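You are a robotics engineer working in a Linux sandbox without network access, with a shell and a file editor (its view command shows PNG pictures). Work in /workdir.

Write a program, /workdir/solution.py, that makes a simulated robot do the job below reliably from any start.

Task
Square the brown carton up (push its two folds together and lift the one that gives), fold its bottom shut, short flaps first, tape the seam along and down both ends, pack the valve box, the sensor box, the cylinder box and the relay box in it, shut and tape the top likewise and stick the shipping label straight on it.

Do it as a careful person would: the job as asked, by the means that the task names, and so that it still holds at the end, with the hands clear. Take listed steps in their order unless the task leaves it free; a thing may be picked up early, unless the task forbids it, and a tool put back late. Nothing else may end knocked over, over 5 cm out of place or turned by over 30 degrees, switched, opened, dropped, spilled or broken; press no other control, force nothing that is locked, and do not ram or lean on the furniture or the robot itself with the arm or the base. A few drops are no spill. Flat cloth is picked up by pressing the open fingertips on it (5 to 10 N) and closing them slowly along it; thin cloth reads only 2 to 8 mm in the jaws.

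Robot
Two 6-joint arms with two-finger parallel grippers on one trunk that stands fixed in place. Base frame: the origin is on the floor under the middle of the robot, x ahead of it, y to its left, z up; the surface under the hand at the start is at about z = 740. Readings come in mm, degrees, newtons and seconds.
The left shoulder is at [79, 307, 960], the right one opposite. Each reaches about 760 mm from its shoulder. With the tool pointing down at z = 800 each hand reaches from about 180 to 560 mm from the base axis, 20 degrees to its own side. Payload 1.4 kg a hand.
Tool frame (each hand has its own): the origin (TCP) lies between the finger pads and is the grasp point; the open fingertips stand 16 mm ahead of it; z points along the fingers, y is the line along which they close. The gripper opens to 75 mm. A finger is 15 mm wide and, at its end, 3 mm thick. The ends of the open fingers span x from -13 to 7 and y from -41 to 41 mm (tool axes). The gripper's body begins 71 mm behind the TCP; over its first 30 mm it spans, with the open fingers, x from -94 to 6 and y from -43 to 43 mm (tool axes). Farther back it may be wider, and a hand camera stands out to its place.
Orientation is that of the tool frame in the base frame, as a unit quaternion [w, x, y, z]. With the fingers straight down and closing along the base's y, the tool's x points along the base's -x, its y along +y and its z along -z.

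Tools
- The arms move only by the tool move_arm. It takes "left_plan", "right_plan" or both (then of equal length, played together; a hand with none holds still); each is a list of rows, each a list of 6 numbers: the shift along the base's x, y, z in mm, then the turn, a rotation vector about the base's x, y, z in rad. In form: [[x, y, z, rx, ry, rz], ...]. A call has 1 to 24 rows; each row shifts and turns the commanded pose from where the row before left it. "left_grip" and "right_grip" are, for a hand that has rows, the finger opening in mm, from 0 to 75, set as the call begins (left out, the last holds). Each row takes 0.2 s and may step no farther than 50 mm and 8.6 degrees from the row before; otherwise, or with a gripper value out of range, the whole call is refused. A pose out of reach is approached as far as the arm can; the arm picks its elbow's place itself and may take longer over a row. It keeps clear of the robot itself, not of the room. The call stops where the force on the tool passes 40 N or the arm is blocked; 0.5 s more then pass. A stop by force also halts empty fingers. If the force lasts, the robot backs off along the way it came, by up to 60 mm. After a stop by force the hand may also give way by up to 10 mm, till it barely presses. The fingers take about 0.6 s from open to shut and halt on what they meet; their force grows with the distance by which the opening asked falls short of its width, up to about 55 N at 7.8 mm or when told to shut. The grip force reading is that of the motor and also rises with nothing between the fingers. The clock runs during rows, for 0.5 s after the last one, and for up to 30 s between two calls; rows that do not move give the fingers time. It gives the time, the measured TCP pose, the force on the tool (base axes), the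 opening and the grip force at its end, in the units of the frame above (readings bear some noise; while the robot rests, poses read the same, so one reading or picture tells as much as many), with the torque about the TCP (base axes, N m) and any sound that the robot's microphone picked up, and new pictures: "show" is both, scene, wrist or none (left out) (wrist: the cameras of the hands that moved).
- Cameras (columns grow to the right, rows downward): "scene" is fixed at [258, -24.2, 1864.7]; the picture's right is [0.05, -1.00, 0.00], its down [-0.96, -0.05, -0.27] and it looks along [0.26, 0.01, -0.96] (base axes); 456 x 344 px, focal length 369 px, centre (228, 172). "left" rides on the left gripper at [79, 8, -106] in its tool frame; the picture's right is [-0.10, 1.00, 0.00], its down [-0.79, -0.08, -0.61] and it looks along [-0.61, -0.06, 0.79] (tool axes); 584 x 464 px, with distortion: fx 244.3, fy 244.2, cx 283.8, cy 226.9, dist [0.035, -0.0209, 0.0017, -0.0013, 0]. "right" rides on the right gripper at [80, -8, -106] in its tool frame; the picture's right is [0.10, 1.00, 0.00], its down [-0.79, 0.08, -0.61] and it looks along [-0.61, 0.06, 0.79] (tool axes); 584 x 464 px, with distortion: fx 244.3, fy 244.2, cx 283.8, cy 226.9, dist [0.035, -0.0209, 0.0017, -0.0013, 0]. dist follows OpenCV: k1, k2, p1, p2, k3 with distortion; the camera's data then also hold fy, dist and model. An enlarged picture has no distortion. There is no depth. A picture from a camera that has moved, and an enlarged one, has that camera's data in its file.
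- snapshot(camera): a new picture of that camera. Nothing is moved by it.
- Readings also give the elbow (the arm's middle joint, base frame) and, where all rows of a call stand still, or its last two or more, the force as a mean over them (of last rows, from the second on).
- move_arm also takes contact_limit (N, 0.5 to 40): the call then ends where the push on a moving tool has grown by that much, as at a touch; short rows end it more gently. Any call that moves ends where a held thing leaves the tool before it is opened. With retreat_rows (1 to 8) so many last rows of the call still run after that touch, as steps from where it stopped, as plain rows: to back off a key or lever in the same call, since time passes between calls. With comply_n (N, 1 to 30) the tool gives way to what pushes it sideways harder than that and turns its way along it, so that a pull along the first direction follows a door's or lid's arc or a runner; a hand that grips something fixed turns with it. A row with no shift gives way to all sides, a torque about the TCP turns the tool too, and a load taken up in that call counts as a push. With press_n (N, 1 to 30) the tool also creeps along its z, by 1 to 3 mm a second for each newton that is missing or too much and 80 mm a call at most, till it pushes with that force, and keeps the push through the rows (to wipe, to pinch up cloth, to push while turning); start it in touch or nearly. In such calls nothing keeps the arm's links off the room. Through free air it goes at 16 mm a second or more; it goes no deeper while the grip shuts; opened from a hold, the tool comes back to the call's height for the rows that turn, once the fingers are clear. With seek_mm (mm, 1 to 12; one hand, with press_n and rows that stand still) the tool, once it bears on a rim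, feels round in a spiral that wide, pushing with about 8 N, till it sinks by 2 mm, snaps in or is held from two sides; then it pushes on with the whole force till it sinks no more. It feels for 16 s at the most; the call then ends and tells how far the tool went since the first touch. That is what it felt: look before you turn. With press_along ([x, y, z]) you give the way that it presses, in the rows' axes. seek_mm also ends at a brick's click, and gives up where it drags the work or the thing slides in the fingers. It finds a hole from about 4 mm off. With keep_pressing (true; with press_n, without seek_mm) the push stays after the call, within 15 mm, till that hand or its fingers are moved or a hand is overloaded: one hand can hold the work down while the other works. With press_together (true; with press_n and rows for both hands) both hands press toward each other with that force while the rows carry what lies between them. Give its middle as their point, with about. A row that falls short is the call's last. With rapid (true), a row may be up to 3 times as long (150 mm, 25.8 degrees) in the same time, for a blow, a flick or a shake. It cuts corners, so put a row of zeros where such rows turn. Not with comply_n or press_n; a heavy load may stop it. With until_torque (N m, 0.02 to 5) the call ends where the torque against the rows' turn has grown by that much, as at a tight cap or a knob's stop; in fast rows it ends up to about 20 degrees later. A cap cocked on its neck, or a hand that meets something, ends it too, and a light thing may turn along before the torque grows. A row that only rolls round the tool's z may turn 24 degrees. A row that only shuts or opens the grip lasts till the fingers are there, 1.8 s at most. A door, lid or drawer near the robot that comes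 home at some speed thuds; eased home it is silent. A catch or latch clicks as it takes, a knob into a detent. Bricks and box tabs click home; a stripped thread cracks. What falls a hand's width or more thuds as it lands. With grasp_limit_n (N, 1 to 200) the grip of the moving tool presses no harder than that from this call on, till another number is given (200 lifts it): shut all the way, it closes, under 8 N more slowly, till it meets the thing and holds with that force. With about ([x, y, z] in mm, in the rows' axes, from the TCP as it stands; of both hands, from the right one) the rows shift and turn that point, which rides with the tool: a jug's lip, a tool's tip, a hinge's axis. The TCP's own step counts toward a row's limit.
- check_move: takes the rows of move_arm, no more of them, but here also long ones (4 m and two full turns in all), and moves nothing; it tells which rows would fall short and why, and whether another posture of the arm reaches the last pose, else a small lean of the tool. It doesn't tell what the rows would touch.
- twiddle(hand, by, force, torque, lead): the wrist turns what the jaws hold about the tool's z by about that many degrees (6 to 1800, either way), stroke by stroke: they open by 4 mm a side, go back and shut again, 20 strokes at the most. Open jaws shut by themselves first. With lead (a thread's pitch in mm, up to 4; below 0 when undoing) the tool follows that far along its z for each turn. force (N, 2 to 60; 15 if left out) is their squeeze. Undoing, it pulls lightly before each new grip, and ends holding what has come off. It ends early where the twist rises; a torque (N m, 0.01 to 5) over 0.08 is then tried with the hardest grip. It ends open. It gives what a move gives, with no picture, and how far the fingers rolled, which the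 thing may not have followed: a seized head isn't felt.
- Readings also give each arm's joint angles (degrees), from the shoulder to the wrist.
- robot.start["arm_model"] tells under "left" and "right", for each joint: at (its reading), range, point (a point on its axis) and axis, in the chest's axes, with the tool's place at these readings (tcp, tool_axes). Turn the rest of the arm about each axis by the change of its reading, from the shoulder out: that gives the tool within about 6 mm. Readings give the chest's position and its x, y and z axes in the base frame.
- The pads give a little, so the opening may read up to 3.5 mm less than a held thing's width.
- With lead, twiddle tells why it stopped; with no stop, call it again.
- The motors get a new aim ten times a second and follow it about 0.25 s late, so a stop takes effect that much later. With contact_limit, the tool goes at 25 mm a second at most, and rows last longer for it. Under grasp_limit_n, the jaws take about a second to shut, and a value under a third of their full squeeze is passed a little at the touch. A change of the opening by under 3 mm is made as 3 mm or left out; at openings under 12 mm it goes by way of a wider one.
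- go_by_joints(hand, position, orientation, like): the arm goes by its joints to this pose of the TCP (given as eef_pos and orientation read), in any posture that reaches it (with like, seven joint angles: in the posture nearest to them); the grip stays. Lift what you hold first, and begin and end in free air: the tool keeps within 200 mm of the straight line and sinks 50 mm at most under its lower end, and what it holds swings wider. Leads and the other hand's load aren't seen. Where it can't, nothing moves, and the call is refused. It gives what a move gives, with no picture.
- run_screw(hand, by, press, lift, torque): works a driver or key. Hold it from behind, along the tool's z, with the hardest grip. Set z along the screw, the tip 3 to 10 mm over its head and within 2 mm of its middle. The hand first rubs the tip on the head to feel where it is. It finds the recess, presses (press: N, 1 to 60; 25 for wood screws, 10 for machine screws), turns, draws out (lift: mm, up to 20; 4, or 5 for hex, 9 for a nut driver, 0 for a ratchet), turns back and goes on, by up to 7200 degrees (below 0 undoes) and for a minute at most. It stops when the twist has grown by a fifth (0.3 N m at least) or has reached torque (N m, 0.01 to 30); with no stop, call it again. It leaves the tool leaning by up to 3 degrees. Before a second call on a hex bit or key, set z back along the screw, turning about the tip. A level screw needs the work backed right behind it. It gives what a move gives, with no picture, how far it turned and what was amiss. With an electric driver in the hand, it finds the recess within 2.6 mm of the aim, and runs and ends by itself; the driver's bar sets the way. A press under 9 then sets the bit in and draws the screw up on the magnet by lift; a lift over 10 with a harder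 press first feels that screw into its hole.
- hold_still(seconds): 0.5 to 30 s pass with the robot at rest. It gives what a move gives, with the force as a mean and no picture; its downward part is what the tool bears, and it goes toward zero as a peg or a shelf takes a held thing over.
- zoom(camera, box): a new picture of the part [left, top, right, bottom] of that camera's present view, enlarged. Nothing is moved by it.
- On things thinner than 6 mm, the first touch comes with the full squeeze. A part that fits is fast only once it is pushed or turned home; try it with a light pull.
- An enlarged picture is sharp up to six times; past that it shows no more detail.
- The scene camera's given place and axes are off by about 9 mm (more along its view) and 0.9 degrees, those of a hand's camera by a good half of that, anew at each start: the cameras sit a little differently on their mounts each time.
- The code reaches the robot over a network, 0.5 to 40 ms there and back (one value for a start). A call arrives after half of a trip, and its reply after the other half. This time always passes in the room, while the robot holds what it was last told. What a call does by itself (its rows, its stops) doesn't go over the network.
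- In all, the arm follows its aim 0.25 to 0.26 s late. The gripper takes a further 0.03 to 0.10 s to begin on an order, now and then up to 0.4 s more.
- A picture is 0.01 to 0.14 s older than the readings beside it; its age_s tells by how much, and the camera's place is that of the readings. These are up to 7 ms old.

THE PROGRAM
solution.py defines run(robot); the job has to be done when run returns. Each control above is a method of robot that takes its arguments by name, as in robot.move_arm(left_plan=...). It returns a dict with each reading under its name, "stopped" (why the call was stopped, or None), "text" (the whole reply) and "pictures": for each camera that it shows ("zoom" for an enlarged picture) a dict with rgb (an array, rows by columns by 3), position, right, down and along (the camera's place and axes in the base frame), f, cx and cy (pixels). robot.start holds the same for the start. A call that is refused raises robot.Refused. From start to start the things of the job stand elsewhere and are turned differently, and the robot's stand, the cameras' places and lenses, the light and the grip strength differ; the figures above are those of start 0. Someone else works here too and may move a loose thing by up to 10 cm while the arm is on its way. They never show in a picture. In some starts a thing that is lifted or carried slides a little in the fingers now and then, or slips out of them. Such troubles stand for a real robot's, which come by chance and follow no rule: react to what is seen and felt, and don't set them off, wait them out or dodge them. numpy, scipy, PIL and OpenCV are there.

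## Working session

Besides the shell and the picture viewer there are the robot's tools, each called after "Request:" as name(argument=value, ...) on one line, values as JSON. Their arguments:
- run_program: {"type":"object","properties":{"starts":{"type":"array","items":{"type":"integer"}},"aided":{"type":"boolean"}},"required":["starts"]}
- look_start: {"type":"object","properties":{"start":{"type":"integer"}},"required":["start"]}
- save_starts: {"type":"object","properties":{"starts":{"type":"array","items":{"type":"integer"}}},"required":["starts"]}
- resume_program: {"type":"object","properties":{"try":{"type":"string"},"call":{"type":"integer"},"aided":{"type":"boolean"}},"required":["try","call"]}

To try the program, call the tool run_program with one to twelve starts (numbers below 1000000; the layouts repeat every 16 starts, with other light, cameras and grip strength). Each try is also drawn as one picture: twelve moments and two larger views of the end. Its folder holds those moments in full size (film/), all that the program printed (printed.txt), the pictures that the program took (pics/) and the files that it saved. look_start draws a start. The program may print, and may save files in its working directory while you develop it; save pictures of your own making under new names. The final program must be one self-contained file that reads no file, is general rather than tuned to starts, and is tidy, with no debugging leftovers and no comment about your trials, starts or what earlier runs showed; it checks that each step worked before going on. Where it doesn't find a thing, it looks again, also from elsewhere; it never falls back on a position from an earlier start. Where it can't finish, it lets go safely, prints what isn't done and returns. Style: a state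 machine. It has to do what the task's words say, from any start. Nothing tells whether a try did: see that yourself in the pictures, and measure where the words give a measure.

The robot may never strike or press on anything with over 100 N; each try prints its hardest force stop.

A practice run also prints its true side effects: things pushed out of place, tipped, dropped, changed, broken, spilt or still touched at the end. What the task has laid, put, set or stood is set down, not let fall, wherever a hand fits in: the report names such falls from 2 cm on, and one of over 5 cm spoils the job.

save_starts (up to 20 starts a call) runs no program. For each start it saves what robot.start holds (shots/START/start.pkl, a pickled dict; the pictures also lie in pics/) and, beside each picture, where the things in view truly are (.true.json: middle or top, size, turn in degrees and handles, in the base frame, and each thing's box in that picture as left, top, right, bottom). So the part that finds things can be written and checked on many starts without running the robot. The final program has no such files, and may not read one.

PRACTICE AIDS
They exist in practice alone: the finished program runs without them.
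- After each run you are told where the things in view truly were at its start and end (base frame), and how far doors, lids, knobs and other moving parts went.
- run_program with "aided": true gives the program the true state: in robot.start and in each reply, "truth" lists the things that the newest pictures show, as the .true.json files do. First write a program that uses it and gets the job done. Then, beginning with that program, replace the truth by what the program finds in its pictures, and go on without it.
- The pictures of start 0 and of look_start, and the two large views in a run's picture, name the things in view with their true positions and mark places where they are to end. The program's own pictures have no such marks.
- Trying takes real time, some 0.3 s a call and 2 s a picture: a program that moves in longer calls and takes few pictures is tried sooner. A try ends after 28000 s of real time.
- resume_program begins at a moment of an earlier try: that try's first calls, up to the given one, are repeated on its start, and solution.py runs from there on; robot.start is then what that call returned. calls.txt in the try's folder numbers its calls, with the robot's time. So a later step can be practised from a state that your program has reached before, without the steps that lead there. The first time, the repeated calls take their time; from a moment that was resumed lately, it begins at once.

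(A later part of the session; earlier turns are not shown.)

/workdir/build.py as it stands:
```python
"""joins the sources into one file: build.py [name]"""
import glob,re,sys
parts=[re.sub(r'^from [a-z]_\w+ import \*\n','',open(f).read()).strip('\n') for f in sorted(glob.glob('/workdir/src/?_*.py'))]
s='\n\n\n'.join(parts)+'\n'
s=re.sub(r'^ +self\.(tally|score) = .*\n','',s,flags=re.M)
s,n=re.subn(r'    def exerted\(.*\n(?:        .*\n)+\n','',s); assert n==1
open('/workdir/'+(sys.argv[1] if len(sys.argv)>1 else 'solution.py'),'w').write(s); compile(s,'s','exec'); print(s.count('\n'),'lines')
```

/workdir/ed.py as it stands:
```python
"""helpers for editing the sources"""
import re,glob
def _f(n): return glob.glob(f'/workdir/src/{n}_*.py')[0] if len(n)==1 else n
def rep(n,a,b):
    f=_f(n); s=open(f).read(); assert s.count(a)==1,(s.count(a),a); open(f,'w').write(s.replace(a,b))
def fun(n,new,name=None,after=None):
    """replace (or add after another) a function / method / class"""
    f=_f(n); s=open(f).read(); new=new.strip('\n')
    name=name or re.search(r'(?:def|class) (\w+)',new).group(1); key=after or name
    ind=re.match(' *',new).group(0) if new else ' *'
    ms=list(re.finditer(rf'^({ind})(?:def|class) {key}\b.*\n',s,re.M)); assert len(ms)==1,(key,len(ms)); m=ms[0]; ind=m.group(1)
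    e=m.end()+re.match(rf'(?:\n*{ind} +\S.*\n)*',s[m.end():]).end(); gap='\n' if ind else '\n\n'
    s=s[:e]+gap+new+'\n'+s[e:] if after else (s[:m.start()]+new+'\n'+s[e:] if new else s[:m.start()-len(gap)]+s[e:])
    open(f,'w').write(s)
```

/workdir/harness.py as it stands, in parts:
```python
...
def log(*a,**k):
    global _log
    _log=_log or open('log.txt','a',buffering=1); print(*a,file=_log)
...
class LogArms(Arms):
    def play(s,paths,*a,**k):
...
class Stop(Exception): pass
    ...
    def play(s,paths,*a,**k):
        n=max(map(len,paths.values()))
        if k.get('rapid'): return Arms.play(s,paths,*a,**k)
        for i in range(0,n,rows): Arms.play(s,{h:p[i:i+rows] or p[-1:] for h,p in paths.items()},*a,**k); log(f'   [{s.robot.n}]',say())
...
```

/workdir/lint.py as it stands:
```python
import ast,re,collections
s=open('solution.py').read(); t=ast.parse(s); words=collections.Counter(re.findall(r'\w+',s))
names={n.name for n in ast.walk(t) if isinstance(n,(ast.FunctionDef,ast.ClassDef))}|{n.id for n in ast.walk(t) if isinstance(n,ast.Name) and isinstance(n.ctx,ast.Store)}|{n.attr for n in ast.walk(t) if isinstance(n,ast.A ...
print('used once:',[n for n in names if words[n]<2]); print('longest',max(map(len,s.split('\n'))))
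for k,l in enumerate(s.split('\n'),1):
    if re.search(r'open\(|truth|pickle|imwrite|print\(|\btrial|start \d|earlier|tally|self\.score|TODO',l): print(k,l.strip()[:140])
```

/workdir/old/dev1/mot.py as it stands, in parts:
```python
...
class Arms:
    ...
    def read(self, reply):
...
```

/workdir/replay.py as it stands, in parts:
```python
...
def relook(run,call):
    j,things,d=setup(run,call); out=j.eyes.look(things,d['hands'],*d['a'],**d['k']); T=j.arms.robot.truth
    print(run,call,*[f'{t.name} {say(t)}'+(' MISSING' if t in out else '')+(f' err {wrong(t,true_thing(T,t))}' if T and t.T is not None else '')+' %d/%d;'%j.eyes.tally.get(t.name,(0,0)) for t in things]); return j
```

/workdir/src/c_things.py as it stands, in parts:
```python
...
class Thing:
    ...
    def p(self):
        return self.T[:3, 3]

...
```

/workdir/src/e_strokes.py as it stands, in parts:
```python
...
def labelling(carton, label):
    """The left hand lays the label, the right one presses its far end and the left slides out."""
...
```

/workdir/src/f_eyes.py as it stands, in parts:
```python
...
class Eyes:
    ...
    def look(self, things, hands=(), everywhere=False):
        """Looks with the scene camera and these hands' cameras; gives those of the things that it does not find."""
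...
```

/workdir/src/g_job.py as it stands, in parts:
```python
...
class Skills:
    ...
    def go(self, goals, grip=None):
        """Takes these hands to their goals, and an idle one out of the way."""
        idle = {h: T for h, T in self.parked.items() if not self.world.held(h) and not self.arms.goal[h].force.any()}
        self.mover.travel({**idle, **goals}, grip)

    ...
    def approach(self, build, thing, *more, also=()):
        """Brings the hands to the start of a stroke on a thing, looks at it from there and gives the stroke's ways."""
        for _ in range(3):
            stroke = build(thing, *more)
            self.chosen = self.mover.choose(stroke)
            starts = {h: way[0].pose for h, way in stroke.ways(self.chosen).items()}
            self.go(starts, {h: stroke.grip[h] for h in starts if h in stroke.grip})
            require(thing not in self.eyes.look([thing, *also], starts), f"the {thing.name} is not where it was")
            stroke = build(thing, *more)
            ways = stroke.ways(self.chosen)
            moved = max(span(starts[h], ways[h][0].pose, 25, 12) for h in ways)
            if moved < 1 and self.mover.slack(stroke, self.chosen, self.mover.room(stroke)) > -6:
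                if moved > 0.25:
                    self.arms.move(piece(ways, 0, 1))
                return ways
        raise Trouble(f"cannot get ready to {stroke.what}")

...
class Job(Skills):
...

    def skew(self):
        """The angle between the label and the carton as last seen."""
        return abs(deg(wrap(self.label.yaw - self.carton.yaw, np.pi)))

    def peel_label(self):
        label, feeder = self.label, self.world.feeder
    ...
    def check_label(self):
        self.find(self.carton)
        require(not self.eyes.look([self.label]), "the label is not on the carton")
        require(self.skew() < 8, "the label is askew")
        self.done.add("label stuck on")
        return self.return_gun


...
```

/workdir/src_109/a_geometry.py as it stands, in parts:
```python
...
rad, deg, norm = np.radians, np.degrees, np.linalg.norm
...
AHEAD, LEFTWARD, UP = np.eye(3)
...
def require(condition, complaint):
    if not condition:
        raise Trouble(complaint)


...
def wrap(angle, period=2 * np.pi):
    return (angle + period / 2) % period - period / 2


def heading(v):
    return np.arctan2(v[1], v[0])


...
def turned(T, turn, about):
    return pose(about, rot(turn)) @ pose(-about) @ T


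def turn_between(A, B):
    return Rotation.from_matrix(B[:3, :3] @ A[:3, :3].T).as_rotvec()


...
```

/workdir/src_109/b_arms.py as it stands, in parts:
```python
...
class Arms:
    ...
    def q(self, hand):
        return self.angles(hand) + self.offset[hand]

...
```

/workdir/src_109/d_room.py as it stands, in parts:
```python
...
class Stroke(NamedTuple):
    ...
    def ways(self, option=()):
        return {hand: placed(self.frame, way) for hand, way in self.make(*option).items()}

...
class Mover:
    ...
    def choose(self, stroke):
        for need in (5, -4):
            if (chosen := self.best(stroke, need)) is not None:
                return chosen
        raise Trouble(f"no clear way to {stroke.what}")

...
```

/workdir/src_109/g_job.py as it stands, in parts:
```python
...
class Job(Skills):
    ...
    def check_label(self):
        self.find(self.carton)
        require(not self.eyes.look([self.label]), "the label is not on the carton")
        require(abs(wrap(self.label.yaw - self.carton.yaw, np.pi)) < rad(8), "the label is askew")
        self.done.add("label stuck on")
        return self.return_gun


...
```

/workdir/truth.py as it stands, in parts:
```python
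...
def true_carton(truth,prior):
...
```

```bash
cd /workdir && cat > skews.py <<'E'
"""final skew of the label against how it hung at the last look"""
from replay import *
import re,io,contextlib,multiprocessing as mp
def f(run):
    t=open(f'runs/{run}/log.txt').read(); a=re.findall(r'\[(\d+)\] look lr.*label',t)
    if not a or 'check_label' not in t: return
    n=int(a[-1]); m=int(re.findall(r'\[(\d+)\] look .*label',t)[-1])
    with contextlib.redirect_stdout(io.StringIO()): e=relook(run,m); j=relook(run,n)
    T=j.arms.robot.truth; E=e.arms.robot.truth
    if not T or 'shipping label' not in T or 'shipping label' not in E: return
    w=lambda a: round(float(wrap(a,180)),1)
    final=w(deg(e.label.yaw-e.carton.yaw)); C=true_carton(T,j.carton)
    L=j.label.T; droop=Rotation.align_vectors([UP],[L[:3,2]])[0].as_rotvec(); F=turned(L,droop,L[:3,3]); tw=heading(F[:3,0])
    now=j.arms.now('left'); laid=labelling(j.carton,j.label).ways((25,-60,135))['left'][3].pose
    hung=w(T['shipping label']['yaw']+90-deg(C.yaw)); q=deg(j.arms.q('left'))
    return run,w(deg(heading(now[:3,2])-tw)),int(np.sign(now[2,1])),hung,w(deg(j.label.yaw-j.carton.yaw)-hung),w(deg(tw-j.carton.yaw)-hung),w(deg(turn_between(now,laid)[2])),w(E['shipping label']['yaw']-T['shipping label']['yaw']),final,q[3:].round(),j.eyes.tally['label']
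if __name__=='__main__':
    runs=sorted(os.path.basename(d) for a in sys.argv[1:] for d in glob.glob(f'runs/{a}_*') if os.path.exists(d+'/rec.pkl'))
    with mp.get_context('fork').Pool(2) as p: r=[x for x in p.map(f,runs,1) if x]
    print('run gripskew roll | true hung, err heading, err twist | asked, turned | final')
    for x in sorted(r,key=lambda x:(x[2],x[1])): print('%s %4.0f %2d | %5.1f %5.1f %5.1f | %5.1f %5.1f | %5.1f'%x[:9],*x[9:])
E
./py skews.py 095 097 100 104 105 106 110 111 113; grep -n "def label_grip" -A4 src/e_strokes.py
```

```text
run gripskew roll | true hung, err heading, err twist | asked, turned | final
097_start54  -58 -1 |  -7.9   8.2   5.1 |   2.8   5.0 |  -2.3 [27. 26. 40.] (np.int64(51), 53)
095_start38  -46 -1 |  -9.1   9.6   6.0 |   3.1   7.0 |  -2.0 [17. 34. 47.] (np.int64(53), 56)
095_start44  -45 -1 |  -2.3   1.7  -0.3 |   2.6   4.0 |   1.9 [-18.  33.  65.] (np.int64(26), 27)
111_start92  -41 -1 |  -1.7  -0.9  -3.5 |   5.2   6.0 |   4.4 [-24.  36.  68.] (np.int64(22), 22)
113_start92  -41 -1 |   3.6  -0.8  -3.8 |   0.2   2.0 |   5.3 [-29.  42.  72.] (np.int64(22), 22)
095_start43  -28 -1 |   0.6   2.3  -0.8 |   0.2   0.0 |   0.8 [-42.  50.  77.] (np.int64(50), 50)
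100_start59  -28 -1 |  -0.9   1.6  -1.0 |   1.9   3.0 |   2.1 [-43.  53.  78.] (np.int64(46), 46)
095_start36  -16 -1 |  -2.7   3.3   2.1 |   0.6   1.0 |  -2.1 [-47.  66.  83.] (np.int64(47), 49)
097_start52  -13 -1 |  -0.3   0.2  -0.9 |   1.2   2.0 |   1.3 [-48.  75.  85.] (np.int64(25), 25)
106_start80  -45  1 |  -3.3   4.0   1.7 |   1.6   3.0 |  -0.3 [ -34.   38. -110.] (np.int64(55), 56)
097_start55  -42  1 |  -1.5   2.7   0.4 |   1.1   6.0 |   5.2 [ -37.   40. -109.] (np.int64(19), 19)
095_start39  -42  1 |  -2.5   1.1  -1.2 |   3.7   4.0 |   1.1 [ -34.   39. -109.] (np.int64(41), 41)
097_start48  -41  1 |  -0.6   2.5  -0.5 |   1.1   2.0 |   1.2 [ -41.   44. -106.] (np.int64(43), 43)
097_start46  -33  1 |  -2.8   4.8   3.2 |  -0.4   1.0 |  -2.0 [-49.  59. -99.] (np.int64(51), 53)
106_start72  -32  1 |  -2.8   4.7   3.0 |  -0.2   0.0 |  -2.8 [ -47.   57. -100.] (np.int64(42), 42)
097_start49  -31  1 |  -0.8   3.4   1.6 |  -0.8  -1.0 |  -1.8 [-49.  61. -99.] (np.int64(53), 53)
095_start34  -30  1 |  -0.8   2.7   0.2 |   0.6   1.0 |  -0.3 [ -47.   56. -100.] (np.int64(75), 75)
097_start50  -30  1 |  -0.6   2.5   0.8 |  -0.2   0.0 |  -0.4 [-48.  62. -98.] (np.int64(35), 35)
100_start62  -29  1 |  -2.9   2.0  -0.1 |   3.0   3.0 |   0.1 [-48.  59. -99.] (np.int64(61), 62)
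095_start40  -26  1 |  -0.7   2.3  -0.2 |   0.9   3.0 |   2.8 [-50.  65. -97.] (np.int64(58), 59)
097_start57  -16  1 |  -0.5   2.0   0.8 |  -0.3  -1.0 |  -2.0 [-53.  83. -92.] (np.int64(55), 55)
097_start56  -15  1 |  -0.0   1.4  -0.1 |   0.1   0.0 |  -0.1 [-52.  82. -92.] (np.int64(70), 70)
097_start47  -15  1 |  -0.1   2.3   1.1 |  -1.0   0.0 |  -0.2 [-53.  86. -91.] (np.int64(58), 58)
100_start61  -15  1 |  -1.6   1.7   0.2 |   1.4   2.0 |   0.5 [-51.  78. -93.] (np.int64(67), 67)
095_start41  -14  1 |   0.7   0.7  -0.7 |  -0.0   0.0 |   0.9 [-52.  84. -90.] (np.int64(55), 55)
095_start45  -14  1 |  -0.1   1.2  -0.0 |   0.1   2.0 |   2.5 [-52.  80. -93.] (np.int64(50), 50)
110_start88  -14  1 |   0.5   1.0  -0.7 |   0.2   0.0 |   0.5 [-53.  86. -91.] (np.int64(51), 51)
100_start58   -1  1 |   0.5   0.7   0.6 |  -1.1  -1.0 |  -0.7 [-52. 101. -87.] (np.int64(56), 56)
095_start37   -0  1 |   0.7   0.1  -0.2 |  -0.5  -1.0 |  -0.4 [-51. 105. -86.] (np.int64(61), 61)
097_start53   -0  1 |  -0.3   0.3   0.1 |   0.2   0.0 |   0.2 [-52. 102. -87.] (np.int64(60), 60)
095_start42    0  1 |   0.1   0.3   0.1 |  -0.2   0.0 |   0.1 [-54.  99. -88.] (np.int64(74), 74)
095_start35    0  1 |   0.6  -0.1  -0.5 |  -0.1   0.0 |   0.6 [-53. 100. -88.] (np.int64(72), 72)
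097_start51    0  1 |   0.5  -1.0  -1.1 |   0.6   0.0 |   1.0 [-53. 101. -87.] (np.int64(72), 72)
367:def label_grip(dip, skew, roll):
368-    return frame(LABEL_PINCH, toward(toward(AHEAD, LEFTWARD, skew), -UP, dip), y=roll * UP) @ pose(vec(3, 0, 0) - TIP)
369-
370-
371-def peeling(feeder, carton):
```

```bash
cd /workdir && cat > e.py <<'E'
from ed import *
rep('g','''        for _ in range(3):
            ways = self.approach(labelling, self.carton, label, also=[label])
            if self.skew() < 1.5:
                break
''','''        stroke = labelling(self.carton, label)
        self.go({"left": stroke.ways(self.mover.choose(stroke))["left"][0].pose})  # alone, since the right arm may hide the label
        require(not self.eyes.look([self.carton, label], ["left"]), "lost sight of the label or the carton")
        ways = self.approach(labelling, self.carton, label)
''')
rep('g','''        require(self.skew() < 8, "the label is askew")
''','''        require(abs(wrap(self.label.yaw - self.carton.yaw, np.pi)) < rad(8), "the label is askew")
''')
rep('g','''    def skew(self):
        """The angle between the label and the carton as last seen."""
        return abs(deg(wrap(self.label.yaw - self.carton.yaw, np.pi)))

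''','')
E
./py e.py; cat > solution.py <<'E'
import sys; sys.path.insert(0,'/workdir')
from harness import play
def run(robot): play(robot,resume=('111_start92',583),mishaps=2)
E
for r in 097_start55 097_start54 095_start40 106_start72; do grep -H "== .* stick_label" runs/$r/log.txt; done
```

```text
runs/097_start55/log.txt:== [552] stick_label t801 wall1127 pics128
runs/097_start54/log.txt:== [525] stick_label t766 wall1050 pics125
runs/095_start40/log.txt:== [580] stick_label t844 wall1155 pics139
runs/106_start72/log.txt:== [622] stick_label t927 wall1022 pics150
```

Request:
resume_program(try="111_start92", call=583, aided=true)

```text
start 92: the program ran to its end; ended at 898 s after 25 calls; force stops 0; side effects: none; picture: runs/114_start92/film.png
truly, at the start (base frame, mm): valve box middle [367.0, -83.0, 758.0], turned 2.0 degrees; brown carton inside top [493.0, -249.0, 818.0], turned -103.0 degrees; sensor box middle [655.0, 177.0, 754.0], turned -132.0 degrees; cylinder box middle [367.0, 45.0, 756.0], turned 129.0 degrees; relay box middle [461.0, 177.0, 757.0], turned 39.0 degrees; shipping label middle [497.0, -13.0, 815.0], turned -59.0 degrees; brown carton front bottom flap middle [450.0, -239.0, 742.0], turned to 0.0 degrees (shut 90.0, open 0.0); brown carton left bottom flap middle [462.0, -206.0, 748.0], turned to 0.0 degrees (shut 90.0, open 0.0); brown carton back bottom flap middle [415.0, -385.0, 751.0], turned to 0.0 degrees (shut 90.0, open 0.0); brown carton right bottom flap middle [411.0, -420.0, 744.0], turned to -0.0 degrees (shut 90.0, open 0.0); label feeder middle [524.0, 3.0, 777.0], turned -59.0 degrees; brown carton left wall middle [545.0, -225.0, 748.0], turned to 2.0 degrees (shut 90.0, open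 0.0); brown carton back wall middle [502.0, -405.0, 751.0], turned to 178.0 degrees (shut 90.0, open 0.0); brown carton left top flap middle [627.0, -245.0, 748.0], turned to 0.0 degrees (shut 90.0, open 0.0); brown carton front top flap middle [623.0, -280.0, 742.0], turned to 0.0 degrees (shut 90.0, open 0.0); brown carton back top flap middle [588.0, -426.0, 751.0], turned to 0.0 degrees (shut 90.0, open 0.0)
truly, at the end (base frame, mm): brown carton middle [488.0, -141.0, 792.0], turned -52.0 degrees; shipping label middle [400.0, -213.0, 845.0], turned -140.0 degrees
truly, parts that move: brown carton front bottom flap turns from 90 (shut) to 0 (open) degrees: 0 at the start, 0 to 0 on the way, 0 at the end; brown carton left bottom flap turns from 90 (shut) to 0 (open) degrees: 0 at the start, 0 to 0 on the way, 0 at the end; brown carton back bottom flap turns from 90 (shut) to 0 (open) degrees: 0 at the start, 0 to 90 on the way, 90 at the end; brown carton right bottom flap turns from 90 (shut) to 0 (open) degrees: -0 at the start, -0 to 89.7 on the way, 89.7 at the end; brown carton left wall turns from 90 (shut) to 0 (open) degrees: 2 at the start, 2 to 87.4 on the way, 87.4 at the end; brown carton back wall turns from 90 (shut) to 0 (open) degrees: 178 at the start, 92.6 to 178 on the way, 92.6 at the end; brown carton left top flap turns from 90 (shut) to 0 (open) degrees: 0 at the start, 0 to 100 on the way, 100 at the end; brown carton front top flap turns from 90 (shut) to 0 (open) degrees: 0 at the start, 0 to 90.6 on the way, 90.5 at the end
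all done
```

```bash
cd /workdir && ./py build.py; grep "look" $(ls -d runs/* | tail -1)/log.txt | cut -c1-300
```

```text
2610 lines
   [584] look  cpu0.2 label (472,-2,869) y33 err [1.7 0.2 2. ] [-0.  -0.   3.1] 39/39;
   [588] look l cpu0.4 carton (428,-190,793) y128 roll0 sq88 lb91 rb99 fb91 bb91 lt92 rt95 ft90 bt90 err [-2.4  0.5  0.6] [-0.1 -0.1 -0.8] 341/357; label (394,-215,888) y-51 err [-2.2  1.5 -0.1] [-0.  -0.   2.9] 40/40;
   [593] look lr cpu0.5 carton (427,-189,793) y127 roll0 sq87 lb91 rb99 fb91 bb91 lt92 rt95 ft90 bt90 err [-2.9  2.   0.8] [ 0.   0.1 -1. ] 286/298;
   [602] look r cpu0.4 carton (428,-190,793) y127 roll-0 sq88 lb91 rb99 fb91 bb91 lt92 rt95 ft90 bt90 err [-2.3  1.3  0.4] [ 0.3  0.1 -1.2] 226/231; label (398,-211,845) y-52 err [-1.9  1.7  0.1] [ 0.1  0.1 -1.7] 50/50;
   [606] look  cpu0.2 carton (428,-190,792) y127 roll0 sq87 lb91 rb99 fb91 bb91 lt92 rt95 ft90 bt90 err ? 357/360;
   [607] look  cpu0.2 label (398,-211,845) y-52 err [-2.4  2.1 -0.1] [ 0.  -0.  -1.6] 50/50;
   [608] look  cpu0.2 tape gun (515,-644,769) y16 err ? 93/95;
```

```bash
cd /workdir && cat > solution.py <<'E'
import sys; sys.path.insert(0,'/workdir')
from harness import play
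def run(robot): play(robot,resume=('097_start55',552),mishaps=2)
E
```

```text
(no output)
```

Request:
resume_program(try="097_start55", call=552, aided=true)

```text
start 55: the program ran to its end; ended at 834 s after 25 calls; force stops 0; side effects: none; picture: runs/115_start55/film.png
truly, at the start (base frame, mm): brown carton middle [547.0, -290.0, 742.0], turned -105.0 degrees; valve box middle [527.0, 158.0, 758.0], turned -95.0 degrees; brown carton inside top [504.0, -278.0, 818.0], turned -105.0 degrees; sensor box middle [637.0, -102.0, 754.0], turned 167.0 degrees; cylinder box middle [498.0, 29.0, 756.0], turned 55.0 degrees; relay box middle [664.0, 148.0, 757.0], turned 91.0 degrees; shipping label middle [740.0, -58.0, 815.0], turned -75.0 degrees; brown carton front bottom flap middle [461.0, -266.0, 742.0], turned to 0.0 degrees (shut 90.0, open 0.0); brown carton left bottom flap middle [474.0, -234.0, 748.0], turned to 0.0 degrees (shut 90.0, open 0.0); brown carton back bottom flap middle [421.0, -411.0, 751.0], turned to 0.0 degrees (shut 90.0, open 0.0); brown carton left wall middle [556.0, -256.0, 748.0], turned to 2.0 degrees (shut 90.0, open 0.0); brown carton back wall middle [507.0, -434.0, 751.0], turned to 178.0 degrees (shut 90.0, open 0.0); brown carton left top flap middle [638.0, -279.0, 748.0], turned to 0.0 degrees (shut 90.0, open 0.0); brown carton front top flap middle [632.0, -314.0, 742.0], turned to 0.0 degrees (shut 90.0, open 0.0); brown carton back top flap middle [592.0, -458.0, 751.0], turned to 0.0 degrees (shut 90.0, open 0.0)
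truly, at the end (base frame, mm): brown carton middle [524.0, -103.0, 792.0], turned -50.0 degrees; shipping label middle [441.0, -178.0, 845.0], turned -140.0 degrees
truly, parts that move: brown carton front bottom flap turns from 90 (shut) to 0 (open) degrees: 0 at the start, -1.6 to 90.5 on the way, 90 at the end; brown carton left bottom flap turns from 90 (shut) to 0 (open) degrees: 0 at the start, 0 to 172 on the way, 89.7 at the end; brown carton back bottom flap turns from 90 (shut) to 0 (open) degrees: 0 at the start, -9.9 to 90.7 on the way, 90 at the end; brown carton left wall turns from 90 (shut) to 0 (open) degrees: 2 at the start, 2 to 135 on the way, 87.4 at the end; brown carton back wall turns from 90 (shut) to 0 (open) degrees: 178 at the start, 45 to 178 on the way, 92.6 at the end; brown carton left top flap turns from 90 (shut) to 0 (open) degrees: 0 at the start, 0 to 172 on the way, 98.6 at the end; brown carton front top flap turns from 90 (shut) to 0 (open) degrees: 0 at the start, -0.5 to 90.5 on the way, 90.5 at the end; brown carton back top flap turns from 90 (shut) to 0 (open) degrees: 0 at the start, -0.7 to 90.6 on the way, 90.5 at the end
all done
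```

```bash
cd /workdir && ./py build.py && ./py lint.py; grep "look\|!!\|Error" $(ls -d runs/* | tail -1)/log.txt | cut -c1-300; cp solution.py cand_116.py; rm -rf src_116; cp -r src src_116
```

```text
2610 lines
used once: []
longest 167
2070 print(f"{step[0]}: {trouble}")
2083 print("not done: " + ", ".join(missing) if missing else "all done")
   [553] look  cpu0.2 label (714,-43,863) y17 err [ 0.7 -0.1  1.8] [0.  0.  4.4] 41/41;
   [557] look l cpu0.3 carton (468,-155,793) y130 roll0 sq87 lb92 rb95 fb90 bb90 lt90 rt96 ft90 bt90 err [0.4 0.1 0.4] [-0.3  0.1 -0.3] 302/308; label (443,-176,885) y-47 err [0.2 1.  0.7] [ 0.  -0.   4.3] 42/42;
   [562] look lr cpu0.5 carton (468,-155,793) y130 roll0 sq87 lb92 rb95 fb90 bb90 lt90 rt96 ft90 bt90 err [0.2 1.  0.8] [-0.2  0.1 -0.4] 279/284;
   [571] look r cpu0.3 carton (468,-155,793) y130 roll0 sq87 lb92 rb95 fb90 bb90 lt90 rt96 ft90 bt90 err [0.4 0.3 0.6] [ 0.1  0.3 -0.3] 289/308; label (441,-178,845) y-50 err [0.4 0.1 0. ] [0.1 0.1 0. ] 48/48;
   [575] look  cpu0.2 carton (468,-155,792) y130 roll0 sq87 lb92 rb95 fb90 bb90 lt90 rt96 ft90 bt90 err ? 407/408;
   [576] look  cpu0.2 label (441,-177,845) y-50 err [ 0.4  0.9 -0.2] [ 0.  -0.   0.3] 50/50;
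   [577] look  cpu0.2 tape gun (596,-683,769) y-4 err ? 190/202;
!! all done
```

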